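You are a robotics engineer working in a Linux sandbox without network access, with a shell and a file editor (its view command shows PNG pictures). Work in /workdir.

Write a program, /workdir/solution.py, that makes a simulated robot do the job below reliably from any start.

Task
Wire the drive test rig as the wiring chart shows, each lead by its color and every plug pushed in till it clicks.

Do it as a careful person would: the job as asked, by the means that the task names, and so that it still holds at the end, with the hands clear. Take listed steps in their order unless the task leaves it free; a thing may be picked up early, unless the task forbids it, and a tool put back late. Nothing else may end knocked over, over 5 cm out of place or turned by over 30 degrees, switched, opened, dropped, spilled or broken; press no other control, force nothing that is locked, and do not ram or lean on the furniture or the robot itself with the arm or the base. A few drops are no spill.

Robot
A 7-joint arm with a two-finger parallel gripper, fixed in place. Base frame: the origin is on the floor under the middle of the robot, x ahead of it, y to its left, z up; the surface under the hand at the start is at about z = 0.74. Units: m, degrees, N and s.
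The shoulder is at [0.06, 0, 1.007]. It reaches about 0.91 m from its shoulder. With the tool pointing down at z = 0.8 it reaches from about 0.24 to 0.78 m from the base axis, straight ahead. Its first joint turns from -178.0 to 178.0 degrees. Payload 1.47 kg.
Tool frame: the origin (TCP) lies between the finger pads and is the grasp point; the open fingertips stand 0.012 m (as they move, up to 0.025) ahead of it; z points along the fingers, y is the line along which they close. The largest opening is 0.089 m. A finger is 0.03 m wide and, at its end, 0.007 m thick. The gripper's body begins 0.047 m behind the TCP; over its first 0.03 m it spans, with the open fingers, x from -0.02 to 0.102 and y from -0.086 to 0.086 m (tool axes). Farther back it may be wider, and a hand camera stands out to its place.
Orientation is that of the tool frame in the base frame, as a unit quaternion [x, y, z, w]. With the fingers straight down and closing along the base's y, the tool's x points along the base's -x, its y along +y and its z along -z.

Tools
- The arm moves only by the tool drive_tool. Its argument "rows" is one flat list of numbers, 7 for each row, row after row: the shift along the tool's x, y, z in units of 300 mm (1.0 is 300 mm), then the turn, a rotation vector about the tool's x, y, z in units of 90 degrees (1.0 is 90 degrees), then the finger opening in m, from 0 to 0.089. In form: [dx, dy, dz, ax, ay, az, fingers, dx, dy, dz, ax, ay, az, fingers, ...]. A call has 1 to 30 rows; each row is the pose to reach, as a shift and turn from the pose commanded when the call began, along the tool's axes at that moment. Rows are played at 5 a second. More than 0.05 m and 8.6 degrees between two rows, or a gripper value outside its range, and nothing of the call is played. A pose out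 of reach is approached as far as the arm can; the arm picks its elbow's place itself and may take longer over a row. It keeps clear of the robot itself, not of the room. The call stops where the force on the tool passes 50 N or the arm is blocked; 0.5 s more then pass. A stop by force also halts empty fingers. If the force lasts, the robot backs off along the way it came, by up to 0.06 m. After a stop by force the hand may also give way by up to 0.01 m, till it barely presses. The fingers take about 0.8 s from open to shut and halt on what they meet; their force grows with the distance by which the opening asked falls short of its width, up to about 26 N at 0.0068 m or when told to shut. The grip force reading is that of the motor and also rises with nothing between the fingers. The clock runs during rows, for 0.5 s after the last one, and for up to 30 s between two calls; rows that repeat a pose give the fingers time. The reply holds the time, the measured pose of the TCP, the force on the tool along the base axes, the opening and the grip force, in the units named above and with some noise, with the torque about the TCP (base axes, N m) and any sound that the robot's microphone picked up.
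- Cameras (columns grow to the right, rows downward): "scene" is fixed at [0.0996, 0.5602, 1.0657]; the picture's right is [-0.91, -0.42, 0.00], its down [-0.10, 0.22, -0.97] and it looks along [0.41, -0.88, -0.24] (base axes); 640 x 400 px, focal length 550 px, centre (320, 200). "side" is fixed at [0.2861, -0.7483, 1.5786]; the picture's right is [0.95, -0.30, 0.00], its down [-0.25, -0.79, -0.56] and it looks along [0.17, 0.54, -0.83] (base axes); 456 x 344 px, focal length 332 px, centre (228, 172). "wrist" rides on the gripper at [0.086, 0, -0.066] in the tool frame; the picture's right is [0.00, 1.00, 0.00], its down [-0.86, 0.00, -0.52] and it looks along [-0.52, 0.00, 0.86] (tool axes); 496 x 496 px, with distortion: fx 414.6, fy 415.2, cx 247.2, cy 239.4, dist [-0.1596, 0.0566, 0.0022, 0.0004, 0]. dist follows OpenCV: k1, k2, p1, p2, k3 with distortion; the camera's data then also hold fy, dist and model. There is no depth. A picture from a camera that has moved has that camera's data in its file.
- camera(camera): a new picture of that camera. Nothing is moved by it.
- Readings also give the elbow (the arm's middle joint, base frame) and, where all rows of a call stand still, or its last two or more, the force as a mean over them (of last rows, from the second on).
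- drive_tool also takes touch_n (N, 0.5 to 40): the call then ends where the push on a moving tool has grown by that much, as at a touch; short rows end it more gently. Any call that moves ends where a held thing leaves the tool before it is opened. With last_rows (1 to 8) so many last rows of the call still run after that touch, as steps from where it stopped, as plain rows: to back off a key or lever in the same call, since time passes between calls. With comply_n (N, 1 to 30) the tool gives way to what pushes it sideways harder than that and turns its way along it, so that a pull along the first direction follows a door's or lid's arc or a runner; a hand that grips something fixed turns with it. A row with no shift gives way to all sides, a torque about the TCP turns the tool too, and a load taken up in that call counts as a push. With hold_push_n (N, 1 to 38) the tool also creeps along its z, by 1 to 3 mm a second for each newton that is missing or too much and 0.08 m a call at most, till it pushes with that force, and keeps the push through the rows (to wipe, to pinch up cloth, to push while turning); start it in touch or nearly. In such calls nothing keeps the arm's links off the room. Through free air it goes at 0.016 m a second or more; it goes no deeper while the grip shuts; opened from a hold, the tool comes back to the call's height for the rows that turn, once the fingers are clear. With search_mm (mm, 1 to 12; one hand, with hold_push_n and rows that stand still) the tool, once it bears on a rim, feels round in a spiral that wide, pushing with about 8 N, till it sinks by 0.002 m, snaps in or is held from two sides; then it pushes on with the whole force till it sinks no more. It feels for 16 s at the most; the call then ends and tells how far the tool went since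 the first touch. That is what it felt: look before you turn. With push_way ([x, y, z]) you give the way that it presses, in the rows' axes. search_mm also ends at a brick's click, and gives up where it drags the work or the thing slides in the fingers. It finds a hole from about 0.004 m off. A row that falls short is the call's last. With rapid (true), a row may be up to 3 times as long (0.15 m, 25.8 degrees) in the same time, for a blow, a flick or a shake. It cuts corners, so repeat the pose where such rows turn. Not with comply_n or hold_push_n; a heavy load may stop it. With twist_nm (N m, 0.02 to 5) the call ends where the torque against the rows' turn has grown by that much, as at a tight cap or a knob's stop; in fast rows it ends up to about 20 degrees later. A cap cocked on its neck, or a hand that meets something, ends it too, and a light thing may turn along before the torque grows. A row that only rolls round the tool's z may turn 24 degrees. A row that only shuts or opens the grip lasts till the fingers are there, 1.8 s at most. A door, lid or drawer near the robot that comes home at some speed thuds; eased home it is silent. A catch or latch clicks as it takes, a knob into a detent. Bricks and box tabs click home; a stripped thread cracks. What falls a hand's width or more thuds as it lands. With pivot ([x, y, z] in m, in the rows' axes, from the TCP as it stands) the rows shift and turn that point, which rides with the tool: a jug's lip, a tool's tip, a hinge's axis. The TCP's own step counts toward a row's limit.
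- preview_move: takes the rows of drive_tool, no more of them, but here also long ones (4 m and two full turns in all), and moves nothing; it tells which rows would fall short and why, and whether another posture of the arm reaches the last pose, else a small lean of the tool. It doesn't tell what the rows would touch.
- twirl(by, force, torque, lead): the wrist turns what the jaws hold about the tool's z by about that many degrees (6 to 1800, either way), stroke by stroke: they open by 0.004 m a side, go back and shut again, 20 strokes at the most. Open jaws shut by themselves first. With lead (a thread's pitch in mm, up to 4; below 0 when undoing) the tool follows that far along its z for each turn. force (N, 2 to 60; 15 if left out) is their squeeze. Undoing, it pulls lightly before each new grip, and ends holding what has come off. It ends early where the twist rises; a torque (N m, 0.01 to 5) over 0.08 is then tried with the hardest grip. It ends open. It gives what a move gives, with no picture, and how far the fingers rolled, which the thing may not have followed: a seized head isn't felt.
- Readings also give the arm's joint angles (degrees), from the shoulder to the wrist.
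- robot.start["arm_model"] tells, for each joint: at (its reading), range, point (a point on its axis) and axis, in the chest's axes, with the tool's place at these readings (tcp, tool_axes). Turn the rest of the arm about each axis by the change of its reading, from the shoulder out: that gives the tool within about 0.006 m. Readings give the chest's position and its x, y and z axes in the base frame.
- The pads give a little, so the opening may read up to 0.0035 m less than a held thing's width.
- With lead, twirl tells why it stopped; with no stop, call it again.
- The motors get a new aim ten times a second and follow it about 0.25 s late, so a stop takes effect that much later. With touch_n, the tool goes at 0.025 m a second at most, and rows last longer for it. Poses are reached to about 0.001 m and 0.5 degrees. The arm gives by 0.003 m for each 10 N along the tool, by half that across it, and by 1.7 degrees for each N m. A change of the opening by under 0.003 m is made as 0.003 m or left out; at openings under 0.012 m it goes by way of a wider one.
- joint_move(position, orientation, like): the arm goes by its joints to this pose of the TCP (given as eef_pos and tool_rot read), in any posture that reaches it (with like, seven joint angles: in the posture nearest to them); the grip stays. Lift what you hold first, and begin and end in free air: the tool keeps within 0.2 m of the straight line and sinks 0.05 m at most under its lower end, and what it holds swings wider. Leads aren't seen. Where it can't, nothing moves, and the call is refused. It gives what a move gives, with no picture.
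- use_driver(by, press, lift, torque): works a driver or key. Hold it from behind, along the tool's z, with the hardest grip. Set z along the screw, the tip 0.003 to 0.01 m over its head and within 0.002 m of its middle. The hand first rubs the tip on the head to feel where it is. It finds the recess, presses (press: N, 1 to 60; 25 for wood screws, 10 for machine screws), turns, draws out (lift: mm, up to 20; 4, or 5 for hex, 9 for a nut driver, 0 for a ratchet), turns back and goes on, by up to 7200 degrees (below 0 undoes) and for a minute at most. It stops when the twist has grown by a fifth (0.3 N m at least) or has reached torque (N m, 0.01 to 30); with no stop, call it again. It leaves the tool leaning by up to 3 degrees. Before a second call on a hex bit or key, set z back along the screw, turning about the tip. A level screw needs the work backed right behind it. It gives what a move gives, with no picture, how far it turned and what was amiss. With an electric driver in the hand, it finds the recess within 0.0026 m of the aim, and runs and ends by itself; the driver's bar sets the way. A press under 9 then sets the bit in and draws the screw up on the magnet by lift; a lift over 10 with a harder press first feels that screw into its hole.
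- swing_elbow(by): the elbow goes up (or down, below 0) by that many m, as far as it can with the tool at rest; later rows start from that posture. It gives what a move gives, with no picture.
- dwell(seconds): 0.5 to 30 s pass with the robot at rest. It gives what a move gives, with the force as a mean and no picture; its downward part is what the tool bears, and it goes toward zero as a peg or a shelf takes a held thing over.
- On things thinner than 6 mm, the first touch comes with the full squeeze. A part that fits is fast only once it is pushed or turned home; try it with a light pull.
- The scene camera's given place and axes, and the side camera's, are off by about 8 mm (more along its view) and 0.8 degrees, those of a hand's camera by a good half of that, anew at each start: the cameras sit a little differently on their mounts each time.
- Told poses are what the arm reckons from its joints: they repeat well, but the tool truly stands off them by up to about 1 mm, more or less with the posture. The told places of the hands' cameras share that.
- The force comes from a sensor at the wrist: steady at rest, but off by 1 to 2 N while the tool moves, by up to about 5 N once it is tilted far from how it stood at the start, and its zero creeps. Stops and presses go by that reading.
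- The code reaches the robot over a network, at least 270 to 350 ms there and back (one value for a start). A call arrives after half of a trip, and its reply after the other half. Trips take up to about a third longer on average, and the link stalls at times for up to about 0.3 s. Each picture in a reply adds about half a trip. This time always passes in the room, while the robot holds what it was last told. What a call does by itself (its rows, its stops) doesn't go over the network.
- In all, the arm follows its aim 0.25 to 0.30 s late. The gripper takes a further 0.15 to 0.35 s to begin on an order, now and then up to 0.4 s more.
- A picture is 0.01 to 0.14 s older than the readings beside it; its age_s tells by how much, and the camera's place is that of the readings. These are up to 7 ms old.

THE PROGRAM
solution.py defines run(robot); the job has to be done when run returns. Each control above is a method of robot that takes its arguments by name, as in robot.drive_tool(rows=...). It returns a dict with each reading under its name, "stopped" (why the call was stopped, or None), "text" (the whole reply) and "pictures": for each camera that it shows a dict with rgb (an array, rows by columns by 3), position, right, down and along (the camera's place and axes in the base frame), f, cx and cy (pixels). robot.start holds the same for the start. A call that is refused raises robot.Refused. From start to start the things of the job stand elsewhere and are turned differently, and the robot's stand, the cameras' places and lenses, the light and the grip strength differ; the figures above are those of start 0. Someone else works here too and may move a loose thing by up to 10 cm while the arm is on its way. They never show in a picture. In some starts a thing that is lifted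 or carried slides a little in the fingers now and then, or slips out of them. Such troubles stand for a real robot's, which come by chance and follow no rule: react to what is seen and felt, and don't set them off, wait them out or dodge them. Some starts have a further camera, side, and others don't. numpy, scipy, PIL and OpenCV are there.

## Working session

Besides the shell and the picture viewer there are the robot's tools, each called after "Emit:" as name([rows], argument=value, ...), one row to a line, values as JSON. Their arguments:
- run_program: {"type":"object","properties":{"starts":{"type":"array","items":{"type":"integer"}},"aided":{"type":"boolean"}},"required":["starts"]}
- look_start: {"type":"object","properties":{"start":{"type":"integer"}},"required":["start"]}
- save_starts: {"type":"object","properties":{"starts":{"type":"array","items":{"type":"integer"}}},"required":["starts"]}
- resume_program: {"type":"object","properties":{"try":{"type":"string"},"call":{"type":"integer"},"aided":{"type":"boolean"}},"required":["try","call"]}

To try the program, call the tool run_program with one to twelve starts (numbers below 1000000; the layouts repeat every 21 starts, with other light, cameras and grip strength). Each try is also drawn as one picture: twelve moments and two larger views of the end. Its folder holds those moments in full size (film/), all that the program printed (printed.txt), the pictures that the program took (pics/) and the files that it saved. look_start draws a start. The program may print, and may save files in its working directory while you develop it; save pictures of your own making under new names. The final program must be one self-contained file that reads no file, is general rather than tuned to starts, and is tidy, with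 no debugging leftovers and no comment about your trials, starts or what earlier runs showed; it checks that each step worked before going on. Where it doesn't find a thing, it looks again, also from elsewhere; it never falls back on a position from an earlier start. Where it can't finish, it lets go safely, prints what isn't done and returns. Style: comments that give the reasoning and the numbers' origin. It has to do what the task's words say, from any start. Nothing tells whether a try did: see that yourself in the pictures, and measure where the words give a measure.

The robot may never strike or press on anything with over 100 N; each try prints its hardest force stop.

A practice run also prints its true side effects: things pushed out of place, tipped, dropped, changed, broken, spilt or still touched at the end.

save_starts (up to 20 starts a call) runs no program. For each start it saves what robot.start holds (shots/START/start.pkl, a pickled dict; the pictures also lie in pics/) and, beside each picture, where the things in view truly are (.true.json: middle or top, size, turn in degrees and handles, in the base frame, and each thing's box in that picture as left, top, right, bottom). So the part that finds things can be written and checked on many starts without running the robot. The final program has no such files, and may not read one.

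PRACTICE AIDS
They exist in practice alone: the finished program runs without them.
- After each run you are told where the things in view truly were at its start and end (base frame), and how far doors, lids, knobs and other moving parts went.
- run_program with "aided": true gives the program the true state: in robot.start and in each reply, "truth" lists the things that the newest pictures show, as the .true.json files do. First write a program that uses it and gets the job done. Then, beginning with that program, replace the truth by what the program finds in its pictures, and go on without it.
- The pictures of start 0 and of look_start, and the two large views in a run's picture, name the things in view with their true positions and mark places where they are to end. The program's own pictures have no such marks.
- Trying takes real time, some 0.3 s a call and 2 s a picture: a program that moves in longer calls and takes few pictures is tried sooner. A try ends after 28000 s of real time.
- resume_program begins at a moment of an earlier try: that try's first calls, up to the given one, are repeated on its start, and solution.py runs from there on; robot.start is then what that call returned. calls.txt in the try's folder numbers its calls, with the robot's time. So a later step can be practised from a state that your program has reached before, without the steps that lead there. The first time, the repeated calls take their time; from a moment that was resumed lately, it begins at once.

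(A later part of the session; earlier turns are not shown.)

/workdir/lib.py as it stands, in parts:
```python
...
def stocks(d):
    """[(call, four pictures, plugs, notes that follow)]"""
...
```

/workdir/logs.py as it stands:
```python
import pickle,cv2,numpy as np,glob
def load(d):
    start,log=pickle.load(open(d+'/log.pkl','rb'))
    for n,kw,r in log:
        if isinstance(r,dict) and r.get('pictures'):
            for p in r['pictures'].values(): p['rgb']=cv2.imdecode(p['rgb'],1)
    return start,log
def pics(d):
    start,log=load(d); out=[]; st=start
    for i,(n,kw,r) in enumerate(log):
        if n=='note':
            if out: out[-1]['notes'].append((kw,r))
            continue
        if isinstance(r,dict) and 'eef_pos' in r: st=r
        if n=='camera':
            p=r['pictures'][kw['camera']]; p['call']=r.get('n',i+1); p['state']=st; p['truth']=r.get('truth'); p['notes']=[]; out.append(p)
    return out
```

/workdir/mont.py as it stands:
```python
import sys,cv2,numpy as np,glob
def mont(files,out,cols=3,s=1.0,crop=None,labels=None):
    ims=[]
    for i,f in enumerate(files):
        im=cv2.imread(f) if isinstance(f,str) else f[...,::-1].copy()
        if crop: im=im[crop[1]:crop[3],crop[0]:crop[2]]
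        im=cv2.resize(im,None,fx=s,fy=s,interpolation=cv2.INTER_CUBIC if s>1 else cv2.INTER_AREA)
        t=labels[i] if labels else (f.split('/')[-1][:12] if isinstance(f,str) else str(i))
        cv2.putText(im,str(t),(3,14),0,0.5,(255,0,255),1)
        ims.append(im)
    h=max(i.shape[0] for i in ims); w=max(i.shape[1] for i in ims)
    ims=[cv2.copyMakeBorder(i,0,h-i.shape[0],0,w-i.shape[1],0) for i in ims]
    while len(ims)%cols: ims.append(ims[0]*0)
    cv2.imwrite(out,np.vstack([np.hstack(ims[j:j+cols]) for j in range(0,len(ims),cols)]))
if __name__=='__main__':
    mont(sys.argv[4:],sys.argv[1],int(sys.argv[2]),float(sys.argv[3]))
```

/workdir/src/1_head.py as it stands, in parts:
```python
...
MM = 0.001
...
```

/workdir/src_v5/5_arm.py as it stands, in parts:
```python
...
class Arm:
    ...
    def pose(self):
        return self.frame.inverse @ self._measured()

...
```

```bash
cd /workdir; sed -n 1,300p src/7_job.py
```

```text
# ---------------------------------------------------------------------------------------------
# The job
# ---------------------------------------------------------------------------------------------

CARRY_Z = 0.085         # TCP height at which fingertips and a held plug pass over seated plugs
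TRAVEL_Z = 0.12         # and at which they pass over the modules
TAUT_Z = 0.24           # and at which any seated cable that hung on a finger would be taut
EASY = 1.2              # hindrance up to which a plug is taken without thought of a tug
TRIES = 12              # steps spent on one lead before it is given up
GENTLE = 3              # N: the least that is surely felt on the move; a latch bears 7 N
GIVE = np.array([0.35, 0.2, 0.2]) * MM      # what the hand yields to 1 N on a held plug

# The hand's poses for the calibration, about a point on the row of sockets: mm, yaw and lean.
CLOSE_UPS = [((-30, 100, 120), 0, 20), ((-35, 20, 115), 25, 15), ((-25, 0, 115), 0, 0),
             ((-35, -20, 115), -25, 15), ((-60, 0, 110), 0, 35), ((-30, -100, 120), 0, 20)]


class NoRoom(Trouble):
    """A plug cannot be taken where it lies."""


class NoRoute(NoRoom):
    """No posture of the arm both takes a plug as it lies and brings it to its goal."""


def raised(pose, z=CARRY_Z):
    return pose.shifted(z=max(0.0, z - pose.at[2]))


def grip_of(tool, plug):
    """Where a plug sits in the tool's frame once the fingers have shut and squared it."""
    ahead = turn(tool.yaw)[:, 0]
    at = tool.at + ahead * ((plug.at - tool.at) @ ahead)
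    return tool.inverse @ Pose(np.r_[at[:2], plug.at[2]], turn(tool.yaw))


def lean_of(grip):
    """How far the hand leans while it holds a plug level."""
    return np.degrees(np.arcsin(grip.axes[2, 0]))


class Job:
    def __init__(self, robot):
        self.robot = robot
        self.arm = Arm(robot)
        self.close_ups = []         # pictures of the sockets, and of plugs in the fingers' middle,
        self.centred = []           # for the calibration
        self.filled = set()         # sockets that hold their plugs
        self.unsound = []           # those plugs among them that were last seen standing out
        self.plugs = []             # seated and loose, as last seen
        self.sights = []            # what they were seen in
        self.held = None            # the plug in the fingers and its pose in the tool's frame
        self.tackled = []           # where plugs lay when they were gone for,
        self.grabbed = []           # and where the fingers have gone down
        self.tries = dict.fromkeys(CHART, 0)
        self.presses = dict.fromkeys(SOCKETS, 0)

    # -- Getting about --------------------------------------------------------------------------

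    def rewind(self, winding, near, aside=0):
        """Take up a fresh posture of a winding, high over the bench and back from the rig.

        With the upper arm upright, the first and third joints are in line and a posture may
        come out twisted by half a turn.  So the hand leans back until the arm leans forward.
        """
        arm = self.arm
        at = np.array([-0.13, np.clip(near[1], -0.62, -0.05), 0.2])
        for lean in (0, -10, -20, -30, -40):
            pose = Pose(at, hand_axes(arm.bearing(at) + aside * winding, lean))
            joints = arm.kinematics.posture(arm.frame @ pose, winding)[0]
            if joints[1] > 20:
                break
        arm.move(raised(arm.aim, 0.17))
        arm.rewind(pose, joints)

    def travel(self, *stops, **options):
        """Take the empty hand through stops, from a fresh posture if this one would not do."""
        if not self.arm.can_follow(stops):
            self.rewind(self.arm.winding, stops[-1].at, aside=20)
        self.arm.go(*stops, **options)

    def prepare(self, route):
        """Put the arm into a posture that follows a route; returns whether there is one."""
        arm = self.arm
        swings = {winding: arm.swing_for(route[::-1], winding) for winding in (1, -1)}
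        note("swings", swings, arm.winding, arm.at_ease)
        if swings[arm.winding] < 40 and arm.at_ease and arm.can_follow(route):
            return True
        winding = min(swings, key=swings.get)
        for aside in (0, 25) if swings[winding] < 70 else ():
            self.rewind(winding, route[0].at, aside)
            if arm.can_follow(route):
                return True
        return False

    # -- Looking --------------------------------------------------------------------------------

    def overlook(self, point, height, slant):
        """A pose from which the hand camera sees a point from that height, `slant` off the tool.

        The hand heads for the rig as far as the wrist's present winding lets it with ease,
        and leans as far as it must to reach.
        """
        arm = self.arm
        yaw = arm.winding * max(0.0, arm.winding * arm.bearing(point) + 15)
        # The camera sits 86 mm behind and 66 mm above the TCP.
        offset = [86 * MM - height * np.tan(np.radians(slant)), 0, height - 66 * MM]
        for lean in (-10, 0, 10, 20, 30):
            pose = Pose(point + turn(yaw, lean) @ offset, hand_axes(yaw, lean))
            if arm.swing_for([pose], arm.winding) < np.inf:
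                break
        return pose

    def sweep(self, x, ys, z, height, slant):
        """Pictures of points along the row, each with the tool's pose; the nearer end first."""
        arm, shots = self.arm, []
        for y in ys if arm.pose.at[1] > np.mean(ys) else ys[::-1]:
            with suppress(Trouble):     # wherever the hand stopped, the picture is true
                self.travel(raised(arm.aim, TRAVEL_Z),
                            self.overlook(np.array([x, y, z]), height, slant), opening=OPEN)
            shots.append((arm.picture(), arm.frame @ arm.pose))
        return shots

    def survey(self, between=False):
        """Pictures that cover the bench before the rig.

        For a second look the hand goes between its usual places, and sees from farther back.
        """
        if between:
            return self.sweep(-0.1, [0.06, -0.11, -0.33, -0.55, -0.72], 0, height=0.3, slant=35)
        return self.sweep(-0.16, [0.0, -0.22, -0.44, -0.66], 0, height=0.36, slant=27)

    def sorted_out(self, shots):
        arm = self.arm
        return [Sight(View(picture, arm.frame, arm.mount_error), arm.frame.inverse @ tool, OPEN)
                for picture, tool in shots]

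    def look_round(self):
        """Pictures to the left, ahead and to the right of where the hand stands."""
        arm, pictures = self.arm, []
        at = raised(arm.aim, BENCH_Z + 0.25).at
        for yaw in (35, 0, -35):
            arm.move(Pose(at, hand_axes(yaw, 10)))
            pictures.append(arm.picture())
        return pictures

    def find_rig(self):
        """Place the rig from afar, then from above, and then by its sockets from close by."""
        arm = self.arm
        rig = locate_rig(self.robot.start["pictures"].values()) or locate_rig(self.look_round())
        for attempt in range(3) if rig else ():
            arm.frame = rig
            rig = locate_rig([picture for picture, _ in self.survey(between=attempt == 1)])
            if not rig:
                rig = arm.frame
                continue
            arm.frame = rig
            # The station lies 18 degrees to the side that the wrist's winding serves.
            shoulder = rig.inverse(arm.kinematics.shoulder)
            station = np.array([0, np.clip(shoulder[1] + 0.32 * arm.winding * shoulder[0],
                                           -0.53, -0.13), 0])
            self.rewind(arm.winding, station, aside=20)
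            self.close_ups = []
            for at, yaw, lean in CLOSE_UPS:
                with suppress(Trouble):
                    self.travel(Pose(station + np.array(at) * MM, hand_axes(yaw, lean)), rest=1)
                self.close_ups.append(arm.picture())
            arm.frame, arm.mount_error, agreeing = calibrate(
                self.close_ups, rig, np.zeros(6), [20 * MM, 8 * MM, 3 * MM])
            note("calibrated", arm.frame, arm.mount_error, agreeing)
            if agreeing.sum() >= 14:        # of the 22 to 26 sockets that the six pictures show
                return
            note("RECAL")
        raise Trouble("the rig was not found")

    def seen_plugs(self, colour):
        """The distinct loose plugs of a colour in the sights, the best matched first."""
        plugs = []
        for plug in sorted((plug for sight in self.sights for plug in find_plugs(sight, colour)),
                           key=lambda plug: -plug.match):
            if plug.match > 0.55 and all(np.linalg.norm(plug.pose.at - other.pose.at) > 14 * MM
                                         for other in plugs):
                plugs.append(plug)
        return plugs

    def count_ends(self, colour):
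        """A lead's loose plugs.  A socket counts as emptied or filled if they bear that out."""
        evidence = {socket: in_socket(self.sights, socket) for socket in CHART[colour]}
        if not self.free_sockets(colour) and min(evidence.values()) > 0.4:
            return []
        plugs = self.seen_plugs(colour)
        for socket in sorted(evidence, key=evidence.get):
            surplus = len(plugs) - len(self.free_sockets(colour))
            note("DOUBT", socket, evidence[socket], surplus) if socket in self.filled and evidence[socket] < 0.4 else None
            if surplus > 0 and evidence[socket] < 0.4:
                note("OUT", socket) if socket in self.filled else None
                self.filled.discard(socket)
            elif surplus < 0 and evidence[socket] > 0.7:
                note("IN", socket) if socket not in self.filled else None
                self.filled.add(socket)
        return plugs[:len(self.free_sockets(colour))]

    def take_stock(self):
        """Survey the bench: which sockets hold their plugs, and where the other plugs lie."""
        self.sights = []
        for between in (False, True):
            self.sights += self.sorted_out(self.survey(between))
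            loose = [plug for colour in CHART for plug in self.count_ends(colour)]
            if len(loose) + len(self.filled) == len(SOCKETS):
                break
            note("MISSING", between, [c for c in CHART if len(self.free_sockets(c)) > sum(p.colour == c for p in loose)])
        seated = [Plug(COLOUR_OF[socket], seated_at(socket), socket=socket)
                  for socket in SOCKETS if socket in self.filled]
        self.plugs = [with_cable(self.sights, plug) for plug in seated + loose]
        note("FLIP", [q for p, q in zip(seated + loose, self.plugs) if p.pose is not q.pose]) if any(p.pose is not q.pose for p, q in zip(seated + loose, self.plugs)) else None
        note("stock", self.plugs, len(self.sights), self.arm.frame, self.arm.mount_error)

    def inspect(self):
        """Look at the seated plugs from close by, for any that a pull has eased out again.

        Plugs that are home measure within 1 mm and 3 degrees; eased ones stand out by 3 mm.
        """
        sights = self.sorted_out(self.sweep(-BODY[0] / 2, -np.linspace(0.05, 0.62, 5), SOCKET_Z,
                                            height=0.16, slant=30))
        fitted = []
        for plug in (plug for plug in self.plugs if plug.socket):
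            sight = min(sights, key=lambda sight: abs(
                sight.view.project(plug.pose.at)[0] - sight.view.centre[0]))
            fitted.append(fit_plug([sight], plug, [4 * MM, 1.5 * MM, 0.5 * MM, 0, 2, 8]))
            note("seat", plug.socket, plug.pose.step_to(fitted[-1][0].pose), fitted[-1][1])
        # Each is measured against the others, which takes out what error the calibration has.
        usual = np.median([plug.pose.at[0] for plug, _ in fitted] or [0])
        self.unsound = [replace(plug, pose=plug.pose.shifted(x=-BODY[0] / 2 - usual))
                        for plug, fit in fitted if plug.pose.at[0] < usual - 1.8 * MM
                        or abs(plug.pose.yaw) > 6 or fit < 0.33]
        note("UNSOUND", self.unsound) if self.unsound else None

    # -- Deciding -------------------------------------------------------------------------------

    def free_sockets(self, colour):
        return [socket for socket in CHART[colour] if socket not in self.filled]

    def around(self, plug):
        return [other for other in self.plugs if other is not plug]

    def pair(self, colour):
        """Which plug of a lead goes next, and into which socket.

        The left one goes left, so that the lead does not cross itself.  That one goes first
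        which is free, whose way is short, whose cable will not hang over the other and which
        has not been gone for in vain.
        """
        plugs = [plug for plug in self.plugs if plug.colour == colour and not plug.socket]
        sockets = self.free_sockets(colour)
        if len(plugs) < 2:
            return plugs[0], min(sockets, key=lambda name: abs(socket_mouth(name)
                                                               - plugs[0].pose.at)[1])
        left = sum(plug.pose.axes[:, 1] for plug in plugs)
        plugs.sort(key=lambda plug: -plug.pose.at @ left)
        costs = [np.interp(hindrance(plug, self.plugs), [0, EASY, EASY + 0.1], [0, EASY, 2 * EASY])
                 + min(hindrance(mate, [strand(socket, plug.cable[-1])]), 1.5 * EASY)
                 + 4 * np.linalg.norm((socket_mouth(socket) - plug.pose.at)[:2])
                 + sum(np.linalg.norm(at - plug.pose.at) < 8 * MM for at in self.tackled)
                 for plug, mate, socket in zip(plugs, plugs[::-1], sockets)]
        note("pair", np.array(costs))
        return plugs[np.argmin(costs)], sockets[np.argmin(costs)]

    def wire_next(self):
        """Work on the next loose plug; returns whether there was any."""
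        order = [colour for colour in plan_order(self.plugs, self.sights)
                 if self.tries[colour] < TRIES]
        if not order:
            return False
        note("order", order)
        begun = [colour for colour in order if len(self.free_sockets(colour)) == 1]
        plug, socket = self.pair((begun + order)[0])
        self.tries[plug.colour] += 1
        self.tackled.append(plug.pose.at)
        note("connect", socket, plug)
        try:
            self.connect(plug, socket)
        except NoRoom:
            self.tug(plug, socket)
        return True

    def connect(self, plug, socket):
        """Plug a plug in, or else lay it down before its socket with a better heading."""
        try:
            self.take(plug, seated_at(socket))
        except NoRoute:
            # Both windings of the wrist can take a plug that heads away from the shoulder.
            before = seated_at(socket).at - [0.08, 0, 0]
            spot = free_spot(replace(plug, pose=lying_at(before, self.arm.bearing(before))),
                             self.around(plug))
            note("TRANSFER", plug, spot)
            self.take(plug, spot)
            self.lay_down(spot)
        else:
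            self.plug_in(socket)
```

```bash
cd /workdir; sed -n 300,600p src/7_job.py; cat src/dev_tail.py build.sh show.sh
```

```text
    def mend_next(self):
        """Press home a plug that stands out of its socket; returns whether there was any."""
        self.inspect()
        for plug in self.unsound:
            if self.presses[plug.socket] < 2:
                self.presses[plug.socket] += 1
                self.press_home(plug)
                return True
        return False

    # -- Handling a plug ------------------------------------------------------------------------

    @property
    def holding(self):
        """Whether a plug's body is between the fingers, rather than its boot or nothing."""
        return self.held is not None and self.arm.gap > 10 * MM

    def untried(self, grabs):
        """The grabs by their cost, which rises with each earlier one like it."""
        costs = [grab.cost + sum((abs(grab.tool.step_to(tool)) < [5 * MM] * 3 + [7] * 3).all()
                                 for tool in self.grabbed) for grab in grabs]
        return [replace(grabs[i], cost=costs[i]) for i in np.argsort(costs)]

    def reach(self, grab):
        """Bring the fingers down to where they shut, the last of the way by touch."""
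        arm, stops = self.arm, grab.stops
        self.grabbed.append(grab.tool)
        near = stops[0].at[2] + (0.04 if grab.cost > 0.15 else 0.015)
        arm.go(backed(stops[0], CARRY_Z), backed(stops[0], near), opening=grab.opening)
        if (not arm.move(*stops[-3 if grab.slide.any() else -1:], step=4 * MM, touch_n=GENTLE)
                and np.linalg.norm(arm.pose.at - grab.tool.at) > 4 * MM):
            raise Trouble("something lay in the fingers' way")

    def shut_on(self, plug, pose):
        """Shut the fingers on a plug that was seen in a pose; returns whether they hold it."""
        tool = self.arm.pose
        self.arm.grip(0.0)
        if -1.5 * MM < self.arm.gap - BODY[1] < 0.6 * MM:       # the pads give a little
            self.held = plug, grip_of(tool, pose)
        return self.held is not None

    def take(self, plug, goal):
        """Have a close look at a plug and take it, in a posture that brings it to a goal."""
        arm, others = self.arm, self.around(plug)
        # Once tugs have not helped, a tighter place is tried, too.
        limit = min(BLOCKED, EASY + 0.3 * max(0, self.tries[plug.colour] - 3))
        grabs = [grab for grab in self.untried(plug_grabs(plug, others)) if grab.cost <= limit]
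        for grab in grabs:
            end = goal @ grip_of(grab.tool, plug.pose).inverse
            if self.prepare([backed(grab.tool, TRAVEL_Z), grab.tool, backed(grab.tool, CARRY_Z),
                             raised(end.shifted(x=-0.04)), end.shifted(x=0.005)]):
                break
        else:
            if grabs and abs(wrapped(plug.pose.yaw - arm.bearing(plug.pose.at))) > 25:
                raise NoRoute("the wrist could not turn the plug that far")
            raise NoRoom("there was no room for the fingers")
        arm.go(backed(grab.tool, TRAVEL_Z), backed(grab.tool, CARRY_Z), opening=AJAR)
        sight = arm.sight()
        seen = match_plug(sight, plug.colour, plug.pose.at, plug.pose.yaw + np.arange(-30, 31, 10))
        if seen.match < 0.45:
            note("GONE", seen)
            raise Trouble("the plug was no longer where it had been seen")
        # At the rig's foot, the survey's view from above may be the better first guess.
        seen, fit = max((fit_plug([sight], guess, [2 * MM, 2 * MM, 1 * MM, 2, 3, 6])
                         for guess in (seen, plug)), key=lambda fitted: fitted[1])
        planned = grab.cost  # note
        holds = [hold for hold in HOLD_COSTS if hold[0] == grab.hold[0]]       # of the same lean
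        grab = self.untried(plug_grabs(seen, others, holds))[0]
        note("take", seen, fit, plug.pose.step_to(seen.pose), grab.hold, planned, grab.cost, grab.slide / MM)
        if grab.cost > limit:
            raise NoRoom("there was no room for the fingers")
        self.reach(grab)
        if not self.shut_on(plug, seen.pose):
            raise Trouble(f"the fingers shut to {arm.gap / MM:.1f} mm, not on the plug's sides")
        ahead, back = turn(seen.pose.yaw)[:, 0], way_out(seen, others)
        if back and not grab.slide[2] and grab.slide @ ahead < MM:
            note("DRAW", plug.colour, back / MM, grab.slide / MM)
            lifted = arm.aim.shifted(z=CABLE)
            arm.move(lifted, lifted.shifted(*-back * ahead), step=5 * MM, touch_n=GENTLE)

    def tug(self, plug, socket):
        """Pinch a plug's cable and drag the plug to where it can be taken."""
        arm = self.arm
        for grab in self.untried(tug_grabs(plug, self.plugs, socket)):
            if self.prepare([backed(grab.tool, TRAVEL_Z), grab.tool, grab.tool.shifted(*grab.drag)]):
                break
        else:
            raise Trouble("there was no room to pinch the cable")
        note("TUG", plug, grab.tool, grab.cost, grab.slide / MM, grab.drag / MM)
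        arm.go(backed(grab.tool, TRAVEL_Z), opening=NIP)
        self.reach(grab)
        arm.grip(0.0)
        lifted = arm.aim.shifted(z=2 * MM)
        if not arm.move(lifted, lifted.shifted(*grab.drag), step=6 * MM, touch_n=GENTLE):
            note("TAUT", arm.pose.at - lifted.at, arm.force)
            arm.move(arm.aim.shifted(*-0.25 * grab.drag), step=6 * MM, touch_n=GENTLE)
        note("tugged", arm.gap)
        self.release(NIP, TAUT_Z)

    def carry(self, goal):
        """Bring the held plug to a pose, over everything else and minding the cable's pull."""
        arm = self.arm
        tool, idle = goal @ self.held[1].inverse, arm.force
        for _ in range(2):      # a swing of the elbow jolts the hand, but leaves no force behind
            if arm.move(backed(arm.aim, CARRY_Z), raised(tool), tool, step=0.01, touch_n=5):
                return
            note("JOLT", arm.pose, arm.force - idle, arm.gap)
            if not self.holding or np.linalg.norm(arm.force - idle) > 1.5:
                break
        raise Trouble("the way was blocked" if self.holding else "the plug slipped out")

    def lay_down(self, spot):
        arm = self.arm
        self.carry(spot.shifted(z=0.012))
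        arm.move(arm.aim.shifted(z=-0.012), step=4 * MM, touch_n=2)
        self.release(AJAR, TAUT_Z)

    def release(self, opening, height):
        """Open, and draw the fingers out the way they came, up to a height.

        A seated cable that a finger has pushed taut rides up and hooks on the pad's upper
        edge.  Then the hand goes down again and toward the rig, till the cable falls off.
        """
        arm = self.arm
        arm.grip(opening)
        self.held, low = None, arm.aim
        for _ in range(4):
            out = backed(low, CARRY_Z).shifted(x=-3 * MM)
            if (arm.move(out, raised(out, height), step=0.01, touch_n=GENTLE)
                    or not arm.reply["stopped"]):
                return
            note("HOOKED", arm.pose, arm.force)
            low = low.shifted(x=np.clip(-0.06 - low.at[0], 0, 0.02))
            arm.move(Pose(np.r_[low.at[:2], arm.aim.at[2]], low.axes), low.shifted(z=BODY[2]),
                     step=5 * MM, touch_n=GENTLE)

    def regard(self):
        """Look at the held plug before the sockets: refine the calibration, and see whether
        the plug has slid in the fingers."""
        arm, (plug, grip) = self.arm, self.held
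        sight = arm.sight()
        seen, fit = fit_plug([sight], Plug(plug.colour, arm.pose @ grip),
                             [3 * MM, 1 * MM, 3 * MM, 0, 6, 0], held=True)
        note("held", seen, fit, grip.step_to(arm.pose.inverse @ seen.pose), arm.pose, grip)
        # Its rounded edges make a plug look 0.7 mm ahead and up to 2.8 degrees nose down.
        slid = grip.step_to(arm.pose.inverse @ seen.pose) * [1, 0, 1, 0, 1, 0] - [
            0.7 * MM, 0, 0, 0, 2.8 - 0.15 * lean_of(grip), 0]
        if np.linalg.norm(slid[:3]) > 1.8 * MM or abs(slid[4]) > 2.5:       # over 3 times the noise
            note("SLID", plug.colour, slid)
            self.held = plug, grip.stepped(slid)
        middle = (arm.frame @ arm.pose)(arm.pose.inverse(seen.pose.at) * [1, 0, 1])
        self.centred.append((sight.view.picture, middle, sight.view.project(seen.pose.at)[0]))
        self.close_ups.append(sight.view.picture)
        arm.frame, arm.mount_error, _ = calibrate(self.close_ups, arm.frame, arm.mount_error,
                                                  [5 * MM], self.centred)

    def press(self, line, idle, rim):
        """Push the held plug along a line through a tool pose, stage by stage, and ease off.

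        On the way in, the tool advances as the push grows, up to the latch's 13 to 20 N.  So a
        nose that is still at `rim` under 14 N has missed the hole.  From 27 N on the plug would
        slide in the fingers.  The line gives way to the socket's push from the sides.
        Returns whether the latch took, and the depth of the first touch unless it was given.
        """
        arm, aside = self.arm, np.zeros(3)
        for aim in np.arange(arm.aim.at[0] - line.at[0], 20 * MM, 2.5 * MM):
            took = arm.heard("snap") or arm.heard("click")
            load, depth = arm.force - idle, arm.pose.at[0] - line.at[0]
            note("push", round(aim / MM, 1), (line.at - arm.pose.at) / MM, -load, arm.reply.get("heard"))
            if rim is None and load[0] < -3:
                rim = depth
            missed = load[0] < -14 and depth < rim + 1.2 * MM
            if took or missed or load[0] < -25 or not self.holding:
                break
            aside += 0.8 * GIVE * load * [0, 1, 1]
            arm.move(line.shifted(*aside + [aim + 2.5 * MM, 0, 0]), step=1.5 * MM, rest=2)
        arm.move(arm.aim.shifted(*GIVE * load), step=1.5 * MM)
        return took, rim

    def plug_in(self, socket):
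        """Push the held plug into a socket until its latch is heard; feel for it if need be."""
        arm, (plug, grip) = self.arm, self.held
        nose, rim = KINDS[plug.colour].nose[0] * MM, None
        # From this far back, the socket's bright rim shows well apart from the plug's nose.
        waiting = seated_at(socket).shifted(x=-nose - (25 + 1.2 * lean_of(grip)) * MM)
        self.carry(waiting)
        for search_mm in (0, 4, 7):
            arm.go(waiting @ self.held[1].inverse, step=5 * MM, rest=1)
            self.regard()
            grip, found = self.held[1], np.zeros(3)
            line = seated_at(socket) @ grip.inverse
            if line(finger_shapes(arm.gap)[0])[:, 0].max() > MM:
                raise Trouble("the plug has slid too far back in the fingers")
            arm.go(line.shifted(x=-nose - 5 * MM), step=0.01, rest=2)
            idle = arm.force
            if search_mm:
                arm.feel(search_mm)
                found = (arm.pose @ grip)([BODY[0] / 2 + nose / 2, 0, 0]) - socket_mouth(socket)
                note("FELT", socket, search_mm, found / MM, arm.pose)
            took, rim = self.press(line.shifted(0, *found[1:]), idle, rim)
            if took:
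                self.filled.add(socket)
                self.release(AJAR, CARRY_Z)
                return
            note("BLOCKED", socket, search_mm, ((arm.pose @ grip).at - seated_at(socket).at) / MM, arm.gap)
            arm.move(arm.aim.shifted(x=-nose - 8 * MM), step=3 * MM)
            if not self.holding:
                break
        raise Trouble("the plug did not go in")

    def press_home(self, plug):
        """Take hold of a plug that stands out of its socket, set it straight and press it in."""
        arm = self.arm
        for lean in (0, 10, 20, 30):
            tool = fingers_at(plug.pose, PAD_FRONT - MM, lean, SOCKET_Z - 4 * MM)
            if self.prepare([backed(tool, TRAVEL_Z), tool, tool.shifted(x=0.01)]):
                break
        else:
            raise Trouble("the plug was out of reach")
        arm.go(backed(tool, TRAVEL_Z), opening=AJAR)
        self.reach(Grab(tool, AJAR, np.zeros(3), cost=1))
        arm.move(arm.aim, rest=2)
        idle = arm.force
        if self.shut_on(plug, plug.pose):
            line = seated_at(plug.socket) @ self.held[1].inverse
            arm.move(line.shifted(x=arm.aim.at[0] - line.at[0]), step=MM, rest=2)
            took, _ = self.press(line, idle, rim=-np.inf)
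            note("PRESS", plug.socket, took, arm.gap, (arm.pose.at - line.at) / MM)
        elif arm.gap < 10 * MM:
            note("EMPTY", plug.socket)
            self.filled.discard(plug.socket)
        self.release(AJAR, CARRY_Z)

    def let_go(self):
        """Lay down whatever is in the fingers, and lift the hand clear."""
        arm = self.arm
        if self.holding:
            plug, grip = self.held
            try:
                self.lay_down(free_spot(replace(plug, pose=arm.pose @ grip), self.around(plug)))
                return
            except Trouble:     # then straight down, clear of the seated plugs
                back = arm.aim.shifted(x=min(0.0, -0.07 - arm.aim.at[0]))
                arm.move(back, back.shifted(z=BODY[2] / 2 - (back @ grip).at[2]), step=5 * MM,
                         touch_n=GENTLE)
        self.release(AJAR, TAUT_Z)

    def do(self):
        self.find_rig()
        for _ in range(70):     # 14 plugs, and room for setbacks
            try:
                self.take_stock()
                if not (self.wire_next() or self.mend_next()):
                    break
            except Trouble as trouble:
                note("TROUBLE", trouble)
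                print(f"Setback: {trouble}.")
                self.let_go()
        self.arm.move(raised(self.arm.aim, TAUT_Z).shifted(x=-0.05))


def run(robot):
    job = Job(robot)
    try:
        job.do()
    except (Trouble, robot.Refused) as trouble:
        print(f"Giving up: {trouble}.")
        with suppress(robot.Refused):
            job.let_go()
    undone = ([socket for socket in SOCKETS if socket not in job.filled]
              + [plug.socket for plug in job.unsound if plug.socket in job.filled])
    for socket in undone:
        print(f"Not done: the {COLOUR_OF[socket]} plug is not home in {socket}.")
    if not undone:
        print("All plugs are home.")


# ---- development only
import pickle as _pickle, time as _time, traceback as _tb
np.set_printoptions(precision=4, suppress=True, linewidth=200)
_log, _lines, _loud, _taps = [], [], [], []
def _show(x):
    if isinstance(x, Pose): return '<%s y%.1f p%.1f r%.1f>' % ((x.at * 1000).round(1), x.yaw, np.degrees(np.arcsin(x.axes[2, 0])), np.degrees(np.arcsin(x.axes[2, 1])))
    if isinstance(x, Plug): return '%s%s%.2f' % (x.colour, _show(x.pose), x.match)
    if isinstance(x, (list, tuple)): return '[' + ', '.join(map(_show, x)) + ']'
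    if isinstance(x, dict): return '{' + ', '.join(f'{k}: {_show(v)}' for k, v in x.items()) + '}'
    if isinstance(x, float): return '%.3f' % x
    if isinstance(x, np.ndarray): return str(x.round(4 if abs(x).max() < 0.1 or x.size == 6 else 2))
    return str(x)
def _plain(x):
    if isinstance(x, Pose): return ('Pose', x.at, x.axes)
    if isinstance(x, Plug): return ('Plug', x.colour, _plain(x.pose), x.match, x.socket, x.cable)
    if isinstance(x, (list, tuple)): return [_plain(v) for v in x]
    if isinstance(x, dict): return {k: _plain(v) for k, v in x.items()}
    if isinstance(x, Exception): return str(x)
    return x if isinstance(x, (str, int, float, np.ndarray, np.generic, type(None))) else None
def note(*a):
    _log.append(('note', a[0], _plain(a[1:]))); _lines.append(' '.join(map(_show, a)))
    if a[0].isupper(): _loud.append('#%d ' % _taps[0].n + _lines[-1][:170])
class _Tap:
    def __init__(s, robot):
        s._r = robot; s.start = robot.start; s.Refused = robot.Refused; s.n = 0
    def __getattr__(s, name):
        f = getattr(s._r, name)
        def call(**kw):
            try: r = f(**kw)
            except s.Refused as e:
                _log.append((name, kw, str(e))); note('REFUSED', name, e); raise
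            s.n += 1
            if s.n > 1500: raise RuntimeError('too many calls')
            if 'pop' in str(r.get('heard')): note('POP')
            q = dict(r); q['n'] = s.n
            if r.get('pictures'):
                q['pictures'] = {c: {**p, 'rgb': cv2.imencode('.png', p['rgb'])[1]} for c, p in r['pictures'].items()}
            _log.append((name, kw, q))
            if 'eef_pos' in r:
                extra = {k: v for k, v in r.items() if k not in ('mean force','stopped','text','time_s','eef_pos','tool_rot','ft_force','ft_torque','finger_gap','grasp_force','joint angles','elbow',"joints allow a turn about the tool's z of",'chest position','chest axes','truth','pictures') and not k.startswith('stopped')}
                _lines.append('      #%d %s t=%s p=%s F=%s gap=%s q=%s %s %s' % (s.n, name[:5], r['time_s'], r['eef_pos'], r.get('mean force', r['ft_force']), r['finger_gap'], [round(x) for x in r['joint angles']], (r['stopped'] or '')[:90], extra or ''))
            else: _lines.append('      #%d %s %s' % (s.n, name, r['text'][:200] if name != 'camera' else ''))
            return r
        return call
_run = run
def run(robot):
    tap = _Tap(robot); _taps.append(tap); t = _time.time()
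    try: _run(tap)
    except Exception: note('CRASH'); print(_tb.format_exc()); _lines.append(_tb.format_exc())
    finally:
        _pickle.dump((robot.start, _log), open('log.pkl', 'wb')); open('log.txt', 'w').write('\n'.join(_lines) + '\n')
        open('loud.txt', 'w').write('\n'.join(_loud) + '\n')
        print('wall %.0f cpu %.0f calls %d' % (_time.time() - t, _time.process_time(), tap.n))
#!/bin/bash
# usage: build.sh [extra files]   -> solution.py
cat src/1_head.py src/2_view.py src/3_rig.py src/4_plugs.py src/5_arm.py src/6_leads.py src/7_job.py "$@" > solution.py
show () 
{ 
    awk -v a="$2" -v b="$3" '/^ +#[0-9]+ /{n=substr($1,2)+0} n>=a && n<=b' runs/$1/log.txt | grep -v 'previ\|^costs\|^stock\|camer' | sed 's/q=\[[^]]*\]//; s/  */ /g' | cut -c1-${4:-170}
}
```

```bash
cd /workdir; ls runs/024_start49 | head -20; cat t_end.py; cat t_seq.py; cat lib.py; python t_end.py 024 63 84 49 60
```

```text
calls.txt
film
film.png
log.pkl
log.txt
loud.txt
pics
printed.txt
solution.py
# usage: t_end.py run start... : last survey of each
from lib import *
import sys
ims=[]
for s in sys.argv[2:]:
    d=glob.glob(f'runs/{sys.argv[1]}_start{s}')[0]; rig,me=calib(d); x=stocks(d)[-1]
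    im=mosaic(x['pics'],rig,me,0.01)
    for p in x['plugs']:
        if not p.socket: poly(im,p.pose(box((-.013,.013),(-.0085,.0085),(0,))[[0,1,3,2,0]]),(255,0,255)); print(s,p.colour,(p.pose.at/MM).round(),round(p.pose.yaw))
    cv2.putText(im,f"{s} #{x['call']}",(3,340),0,0.6,(255,255,0),1); ims.append(im[20:360,40:900])
ims+=[0*ims[0]]*(len(ims)%2)
cv2.imwrite('v/a.png',np.vstack([np.hstack(ims[i:i+2]) for i in range(0,len(ims),2)])[...,::-1])
# usage: t_seq.py run:start:call_from:call_to:s_centre ...   (one row each)
from lib import *
import sys
rows=[];N=6
for a in sys.argv[1:]:
    run,s,c0,c1,sc=a.split(':'); d=f'runs/{run}_start{s}'; rig,me=calib(d); sc=int(sc)
    S=[x for x in stocks(d) if int(c0)<=x['call']<=int(c1)][:N]; row=[]
    for x in S:
        im=mosaic(x['pics'],rig,me,0.01)
        for p in x['plugs']:
            if not p.socket: poly(im,p.pose(box((-.013,.013),(-.0085,.0085),(0,))[[0,1,3,2,0]]),(255,0,255))
        l=int(np.clip(130+sc-160,0,im.shape[1]-320)); im=im[20:340,l:l+320].copy()
        act=[(k,v) for k,v in x['notes'] if k.split()[0] in('connect','ASIDE','TUG')]
        cv2.putText(im,f"{s} #{x['call']} "+(' '.join([act[0][0][:3],act[0][1][0] if isinstance(act[0][1][0],str) else act[0][1][0].colour]) if act else ''),(3,312),0,0.45,(255,255,0),1)
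        row.append(im)
    rows.append(row)
W=max(map(len,rows))
cv2.imwrite('v/a.png',np.vstack([np.hstack(r+[0*r[0]]*(W-len(r))) for r in rows])[...,::-1])
import numpy as np,re,pickle,json,glob
for f in ('1_head','2_view','3_rig','4_plugs','5_arm','6_leads','7_job'):
    exec(compile(open(f'/workdir/src/{f}.py').read(),f'/workdir/src/{f}.py','exec'))
from logs import load,pics
from mont import mont
np.set_printoptions(precision=3,suppress=True,linewidth=170)
def cal008(s):
    t=open(f'runs/008_start{s}/printed.txt').read()
    l=[x for x in t.split('\n') if x.startswith('fine')][0]
    n=[float(x) for x in re.findall(r'-?\d+\.?\d*(?:e-?\d+)?',l)]
    return Pose(np.array(n[:3]),turn(n[3])),np.array(n[4:10])
def tool_of(state,rig):
    return rig.inverse @ Pose(np.array(state['eef_pos'],float),Rotation.from_quat(state['tool_rot']).as_matrix())
def sight_of(p,rig,me):
    return Sight(View(p,rig,me),tool_of(p['state'],rig),p['state']['finger_gap'])
PAL=dict(red=(255,0,0),orange=(255,140,0),yellow=(255,255,0),green=(0,200,0),blue=(0,0,255),white=(255,255,255),black=(0,0,0))
def classes(s):
    im=s.bench[...,None]*np.array([128,128,128.]); tot=s.bench.copy()
    for c,v in s.shares.items(): im+=v[...,None]*np.array(PAL[c]); tot+=v
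    im+=np.clip(1-tot,0,1)[...,None]*np.array([120,0,120])
    return np.clip(im,0,255).astype(np.uint8)
def draw(im,view,plug,k=1,col=(0,255,255)):
    for sh in plug.shapes()[:3]:
        h=cv2.convexHull(((view.project(sh)+0.5)*k-0.5).astype(np.float32))
        cv2.polylines(im,[np.rint(h*16).astype(np.int32)],True,col,1,cv2.LINE_AA,4)
    u=view.project(plug.pose.at)*k
    cv2.putText(im,'%.2f'%plug.match,(int(u[0])+8,int(u[1])),0,0.45,(255,0,255),1)
def true_plugs(truth,rig):
    out=[]
    for t in truth or []:
        if t['name'].endswith('plug'):
            c=t['name'].split()[0]; yaw=t['yaw']+90-rig.yaw
            out.append((c,rig.inverse(t['centre'])+turn(yaw)@[{'blue':-1.5,'black':0,'orange':0}.get(c,0.5)*MM,0,0],yaw))
    return out
def unplain(x):
    if isinstance(x,tuple) and x and x[0]=='Pose': return Pose(x[1],x[2])
    if isinstance(x,tuple) and x and x[0]=='Plug': return Plug(x[1],unplain(x[2]),*x[3:])
    if isinstance(x,list): return [unplain(v) for v in x]
    if isinstance(x,dict): return {k:unplain(v) for k,v in x.items()}
    return x
def notes(d,key):
    return [unplain(r) for n,k,r in load(d)[1] if n=='note' and k==key]
_cal={}
def calib(d):
    if d not in _cal: _cal[d]=notes(d,'calibrated')[-1][:2]
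    return _cal[d]
def mosaic(P,rig,me,z=0.006):
    pts=grid(np.arange(0.05,-0.38,-MM),np.arange(0.13,-0.8,-MM),z)
    best=np.full(pts.shape[:2],9.); im=np.zeros(pts.shape[:2]+(3,),np.uint8)
    for p in P:
        s=sight_of(p,rig,me); v=s.view
        d=np.linalg.norm(pts-v.pose.at,axis=-1)+5*(v.sample(s.unhidden,pts)<0.99)+20*~v.shows(pts)
        k=d<best; im[k]=v.sample(v.rgb,pts)[k]; best[k]=d[k]
    for x in (0,100,200,300): cv2.line(im,(0,50+x),(12,50+x),(255,0,255))
    for n,s in SOCKETS.items(): cv2.circle(im,(int(130+s),50),4,PAL[COLOUR_OF[n]],-1)
    return im
def px(p): 
    p=np.asarray(p)/MM; return np.stack([130-p[...,1],50-p[...,0]],-1)
def poly(im,pts,col=(255,0,255),w=1):
    cv2.polylines(im,[np.rint(px(pts)*16).astype(np.int32)],False,col,w,cv2.LINE_AA,4)
def layout(s):
    d=glob.glob(f'runs/01[01]_start{s}')[0]
    P=pics(d); rig,me=calib(d)
    return P,rig,me,[sight_of(p,rig,me) for p in P[-4:]]
def note(*a): print(*a) if VERBOSE else None
VERBOSE=False
def layout_plugs(s):
    import os
    P,rig,me,sights=layout(s); f=f'v/plugs{s}.pkl'
    if not os.path.exists(f):
        out=[]
        for c in CHART:
            found=[]
            for plug in sorted((p for sg in sights for p in find_plugs(sg,c)),key=lambda p:-p.match):
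                if all(np.linalg.norm(plug.pose.at-o.pose.at)>14*MM for o in found): found.append(plug)
            out+=[(c,p.pose.at,p.pose.axes,p.match,trace(sights,p)) for p in found[:2]]
        pickle.dump(out,open(f,'wb'))
    return P,rig,me,sights,[Plug(c,Pose(a,x),m,None,t) for c,a,x,m,t in pickle.load(open(f,'rb'))]
def stocks(d):
    """[(call, four pictures, plugs, notes that follow)]"""
    start,log=load(d); out=[]; st=start; P=[]; n=0
    for name,kw,r in log:
        if name=='note':
            if kw=='stock': out.append(dict(call=n,pics=P[-(r[1] if len(r)>1 else 4):],plugs=unplain(r)[0],notes=[],cal=unplain(r)[2:4] or calib(d)))
            elif out: out[-1]['notes'].append((kw,unplain(r)))
            continue
        if isinstance(r,dict):
            n=r['n']
            if 'eef_pos' in r: st=r
            if name=='camera':
                p=r['pictures'][kw['camera']]; p['call']=n; p['state']=st; P.append(p)
    return out
63 orange [ -22. -158.    6.] 60
```

View /workdir/v/a.png

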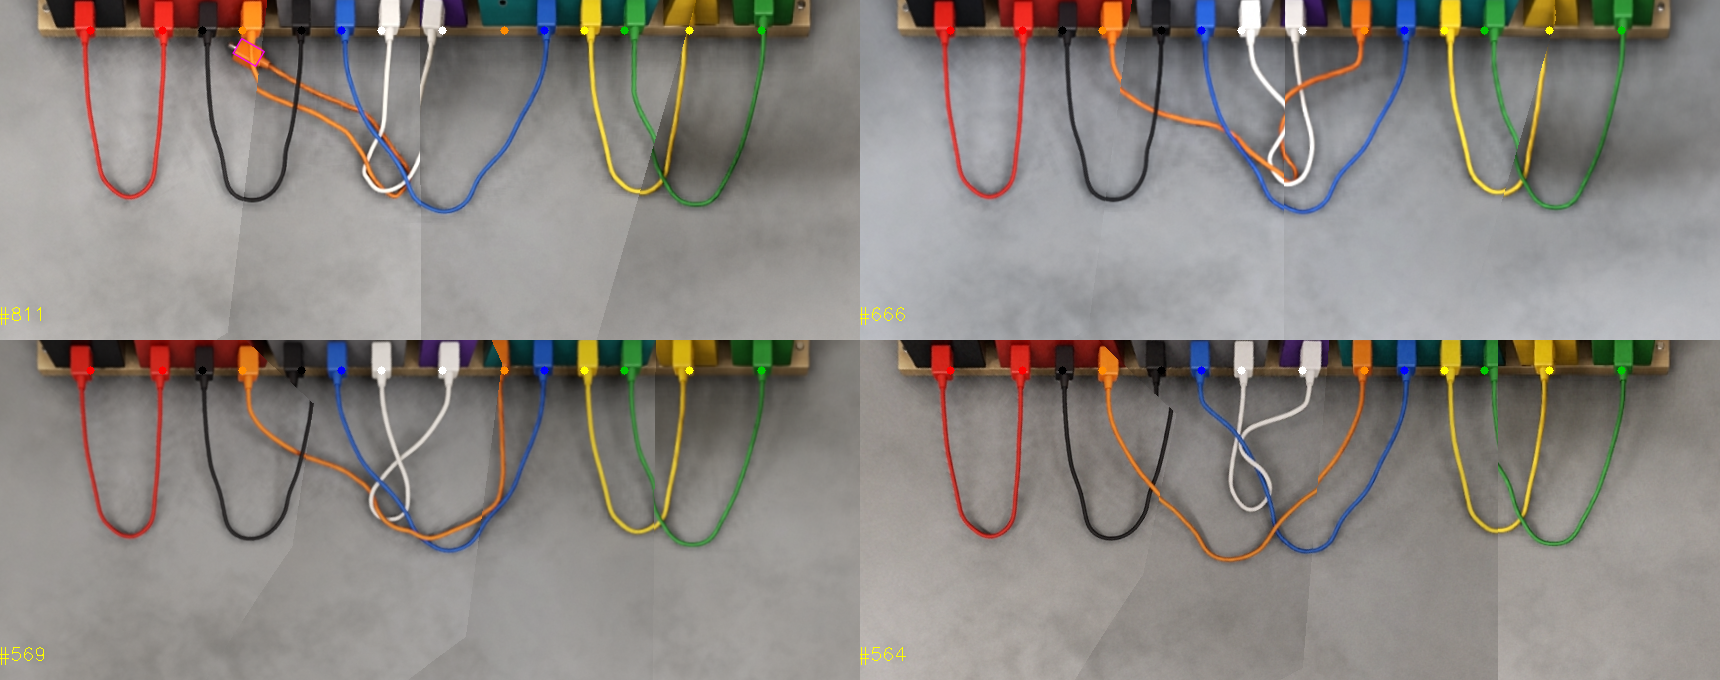

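```bash
cd /workdir; grep -n '^connect\|^order' runs/024_start49/log.txt | cut -c1-150 | head -40; python - <<'E'
from lib import *
for x in stocks('runs/024_start49')[:8]: print(x['call'], [ (p.colour[:3],(p.pose.at[:2]/MM).round().tolist(),round(p.pose.yaw)) for p in x['plugs'] if p.colour=='white'])
E
python t_seq.py 024:49:0:300:300
```

```text
48:order [orange, black, red, white, blue, yellow, green]
50:connect POWER HUB 2 orange<[ -58.5 -203.5    6.5] y-0.0 p0.0 r0.0>0.93
98:order [black, red, orange, white, blue, yellow, green]
99:connect MOTOR DRIVER PWR orange<[ -47.7 -254.5    6.5] y20.0 p0.0 r0.0>0.91
147:order [white, black, red, blue, yellow, green]
149:connect CONTROLLER SENS white<[ -81.  -346.     6.5] y-20.0 p-0.0 r0.0>0.85
195:order [black, red, white, blue, yellow, green]
196:connect GYRO OUT white<[ -91.5 -371.5    6.5] y-80.0 p-0.0 r0.0>0.90
244:order [black, red, blue, yellow, green]
246:connect CONTROLLER PWR black<[ -82.8 -137.8    6.5] y-10.0 p-0.0 r0.0>0.88
294:order [black, red, blue, yellow, green]
295:connect POWER HUB 1 black<[-68.7 -95.5   6.5] y40.0 p0.0 r0.0>0.88
343:order [red, blue, yellow, green]
345:connect BATTERY OUT red<[-97.2  18.5   6.5] y10.0 p0.0 r0.0>0.90
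393:order [red, blue, yellow, green]
394:connect POWER HUB IN red<[-33.  -52.    6.5] y-10.0 p-0.0 r0.0>0.92
442:order [blue, yellow, green]
444:connect MOTOR DRIVER DATA blue<[ -68.4 -457.     6.5] y10.0 p0.0 r0.0>0.95
494:order [blue, yellow, green]
495:connect CONTROLLER DATA blue<[ -75.6 -408.7    6.5] y10.0 p0.0 r0.0>0.71
521:order [blue, yellow, green]
522:connect CONTROLLER DATA blue<[-120.  -319.     6.5] y40.0 p0.0 r0.0>0.76
550:order [blue, yellow, green]
551:connect CONTROLLER DATA blue<[-157.5 -328.3    6.5] y60.0 p0.0 r0.0>0.73
576:order [yellow, green, blue]
577:connect CONTROLLER DATA blue<[-127.5 -335.8    6.5] y70.0 p0.0 r0.0>0.84
630:order [yellow, green]
632:connect MOTOR DRIVER A yellow<[ -64.8 -529.     6.5] y-10.0 p-0.0 r0.0>0.88
678:order [yellow, green]
679:connect MOTOR A IN yellow<[ -71.7 -575.5    6.5] y-30.0 p-0.0 r0.0>0.91
725:order [green]
727:connect MOTOR DRIVER B green<[-113.1 -649.6    6.5] y-30.0 p-0.0 r0.0>0.83
775:order [green]
776:connect MOTOR B IN green<[-129.9 -691.6    6.5] y-60.0 p-0.0 r0.0>0.80
44 [('whi', [-66.0, -316.0], -30), ('whi', [-93.0, -354.0], -30)]
77 [('whi', [-67.0, -315.0], -30), ('whi', [-92.0, -355.0], -30)]
110 [('whi', [-81.0, -346.0], -20), ('whi', [-102.0, -376.0], -50)]
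142 [('whi', [-13.0, -291.0], 0), ('whi', [-91.0, -372.0], -80)]
175 [('whi', [-13.0, -291.0], 0), ('whi', [-13.0, -352.0], 0)]
208 [('whi', [-13.0, -291.0], 0), ('whi', [-13.0, -352.0], 0)]
241 [('whi', [-13.0, -291.0], 0), ('whi', [-13.0, -352.0], 0)]
274 [('whi', [-13.0, -291.0], 0), ('whi', [-13.0, -352.0], 0)]
```

View /workdir/v/a.png

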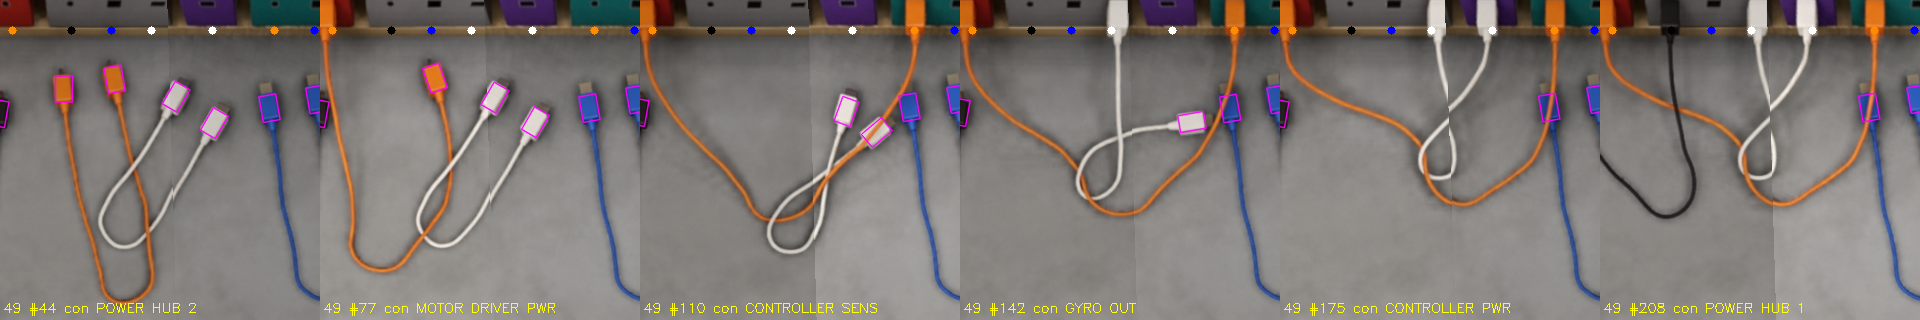

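```bash
cd /workdir; . ./show.sh; show 024_start49 110 175 150 | grep '^push\|^take\|^held\|heard' ; cat t_insp.py; python t_insp.py "024:49:CONTROLLER SENS" "024:49:GYRO OUT" "024:47:CONTROLLER SENS" "024:47:GYRO OUT"
```

```text
take white<[ -80.3 -345.2 7. ] y-16.6 p-1.0 r-0.3>0.85 0.52820206 [ 0.0004 0.001 0.0005 -0.3187 0.9981 3.4261] [0, 0.002] 0.445 0.411 [14.38 -4.28 0. 
held white<[ -45.6 -290. 42.2] y0.0 p-2.6 r0.1>0.00 0.42065263 [ 0.0009 0.0006 -0.001 0. 2.5415 0. ] <[ -53.4 -290.6 64.2] y0.0 p0.0 r0.3> <[-6.9 -0.1
push -13.900 [13.71 -0.26 0.1 ] [-0. -0. -0.] None
push -11.400 [11.51 -0.56 -0. ] [ 0.08 -0.07 -0.1 ] None
push -8.900 [ 8.91 -0.26 0.1 ] [0.28 0.11 0.1 ] None
push -6.400 [ 7.31 -0.76 0.2 ] [ 3.09 0.56 -0.93] None
push -3.900 [ 6.31 -0.47 0.1 ] [ 6.09 0.76 -2.02] None
push -1.400 [ 4.91 -0.37 0.1 ] [ 8.73 1.36 -1.91] None
push 1.100 [ 4.11 -0.07 -0.1 ] [11.96 1.78 -3.07] None
 #127 drive t=225.9 p=[0.6396, 0.1122, 0.8032] F=[-8.25, -0.38, 1.84] gap=0.0168 {'heard': 'snap'}
push 3.600 [-0.29 -0.17 0.2 ] [ 8.19 0.71 -1.81] snap
take white<[ -91.8 -371. 7.1] y-82.1 p-0.0 r0.3>0.90 0.5114943 [-0.0005 -0.0002 0.0006 0.2703 0.0431 -2.1477] [0, 0.002] 0.000 0.001 [0. 0. 0.]
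held white<[ -46.3 -352.5 41.5] y-0.2 p-1.8 r-0.1>0.00 0.42379004 [ 0.0007 -0.0001 -0.0008 -0. 1.9298 -0. ] <[ -54. -352.3 62.3] y-0.2 p-0.1 r-0.5> <[
push -14.000 [14.02 0.32 0.04] [-0. -0. -0.] None
push -11.500 [11.82 -0.38 -0.06] [ 0.01 0.07 -0. ] None
push -9.000 [ 8.82 -0.08 0.04] [0.07 0.08 0.08] None
push -6.500 [ 7.62 -0.48 -0.06] [ 2.59 0.5 -0.63] None
push -4.000 [ 5.92 -0.58 -0.06] [ 5.44 0.4 -1.99] None
push -1.500 [ 4.72 -0.58 -0.06] [ 8.72 0.5 -3.68] None
push 1.000 [ 3.92 -0.48 0.04] [12.16 0.61 -4.07] None
push 3.500 [ 2.92 -0.58 -0.36] [14.96 0.62 -4.84] None
 #160 drive t=284.7 p=[0.6401, 0.0507, 0.8026] F=[-10.65, -0.42, 1.57] gap=0.0172 {'heard': 'snap'}
push 6.000 [-0.88 -0.18 -0.16] [10.83 0.82 -1.63] snap
# usage: t_insp.py run:start:socket ... close-up of the final inspection
from lib import *
import sys
ims=[]
for a in sys.argv[1:]:
    run,s,sock=a.split(':'); d=f'runs/{run}_start{s}'
    st,log=load(d); x=stocks(d)[-1]
    ps=[e[2] for e in log if e[0]=='camera'][-5:]
    stock=[e for e in log if e[0]=='note' and e[1]=='stock'][-1][2]
    rig=Pose(*stock[2][1:]); me=stock[3]
    best=None
    for r in ps:
        p=dict(r['pictures']['wrist'])
        v=View(p,rig,me); c=v.project(seated_at(sock).at)
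        if best is None or abs(c[0]-247)<best[0]: best=(abs(c[0]-247),v,c)
    _,v,c=best; k=3
    im=cv2.resize(v.rgb,None,fx=k,fy=k,interpolation=cv2.INTER_CUBIC)
    for name in SOCKETS:
        pl=Plug(COLOUR_OF[name],seated_at(name)); pts,_=pl.edges(v.pose.at)
        for q in v.project(pl.pose(pts)): cv2.circle(im,tuple(int(t) for t in (q+.5)*k),1,(255,0,255),-1)
    x0,y0=[int(t) for t in c*k]; im=cv2.copyMakeBorder(im,400,400,400,400,0)[y0+200:y0+600,x0+150:x0+650].copy()
    cv2.putText(im,a,(3,20),0,0.6,(255,255,0),1); ims.append(im)
ims+=[0*ims[0]]*(-len(ims)%3)
cv2.imwrite('v/a.png',np.vstack([np.hstack(ims[i:i+3]) for i in range(0,len(ims),3)])[...,::-1])
```

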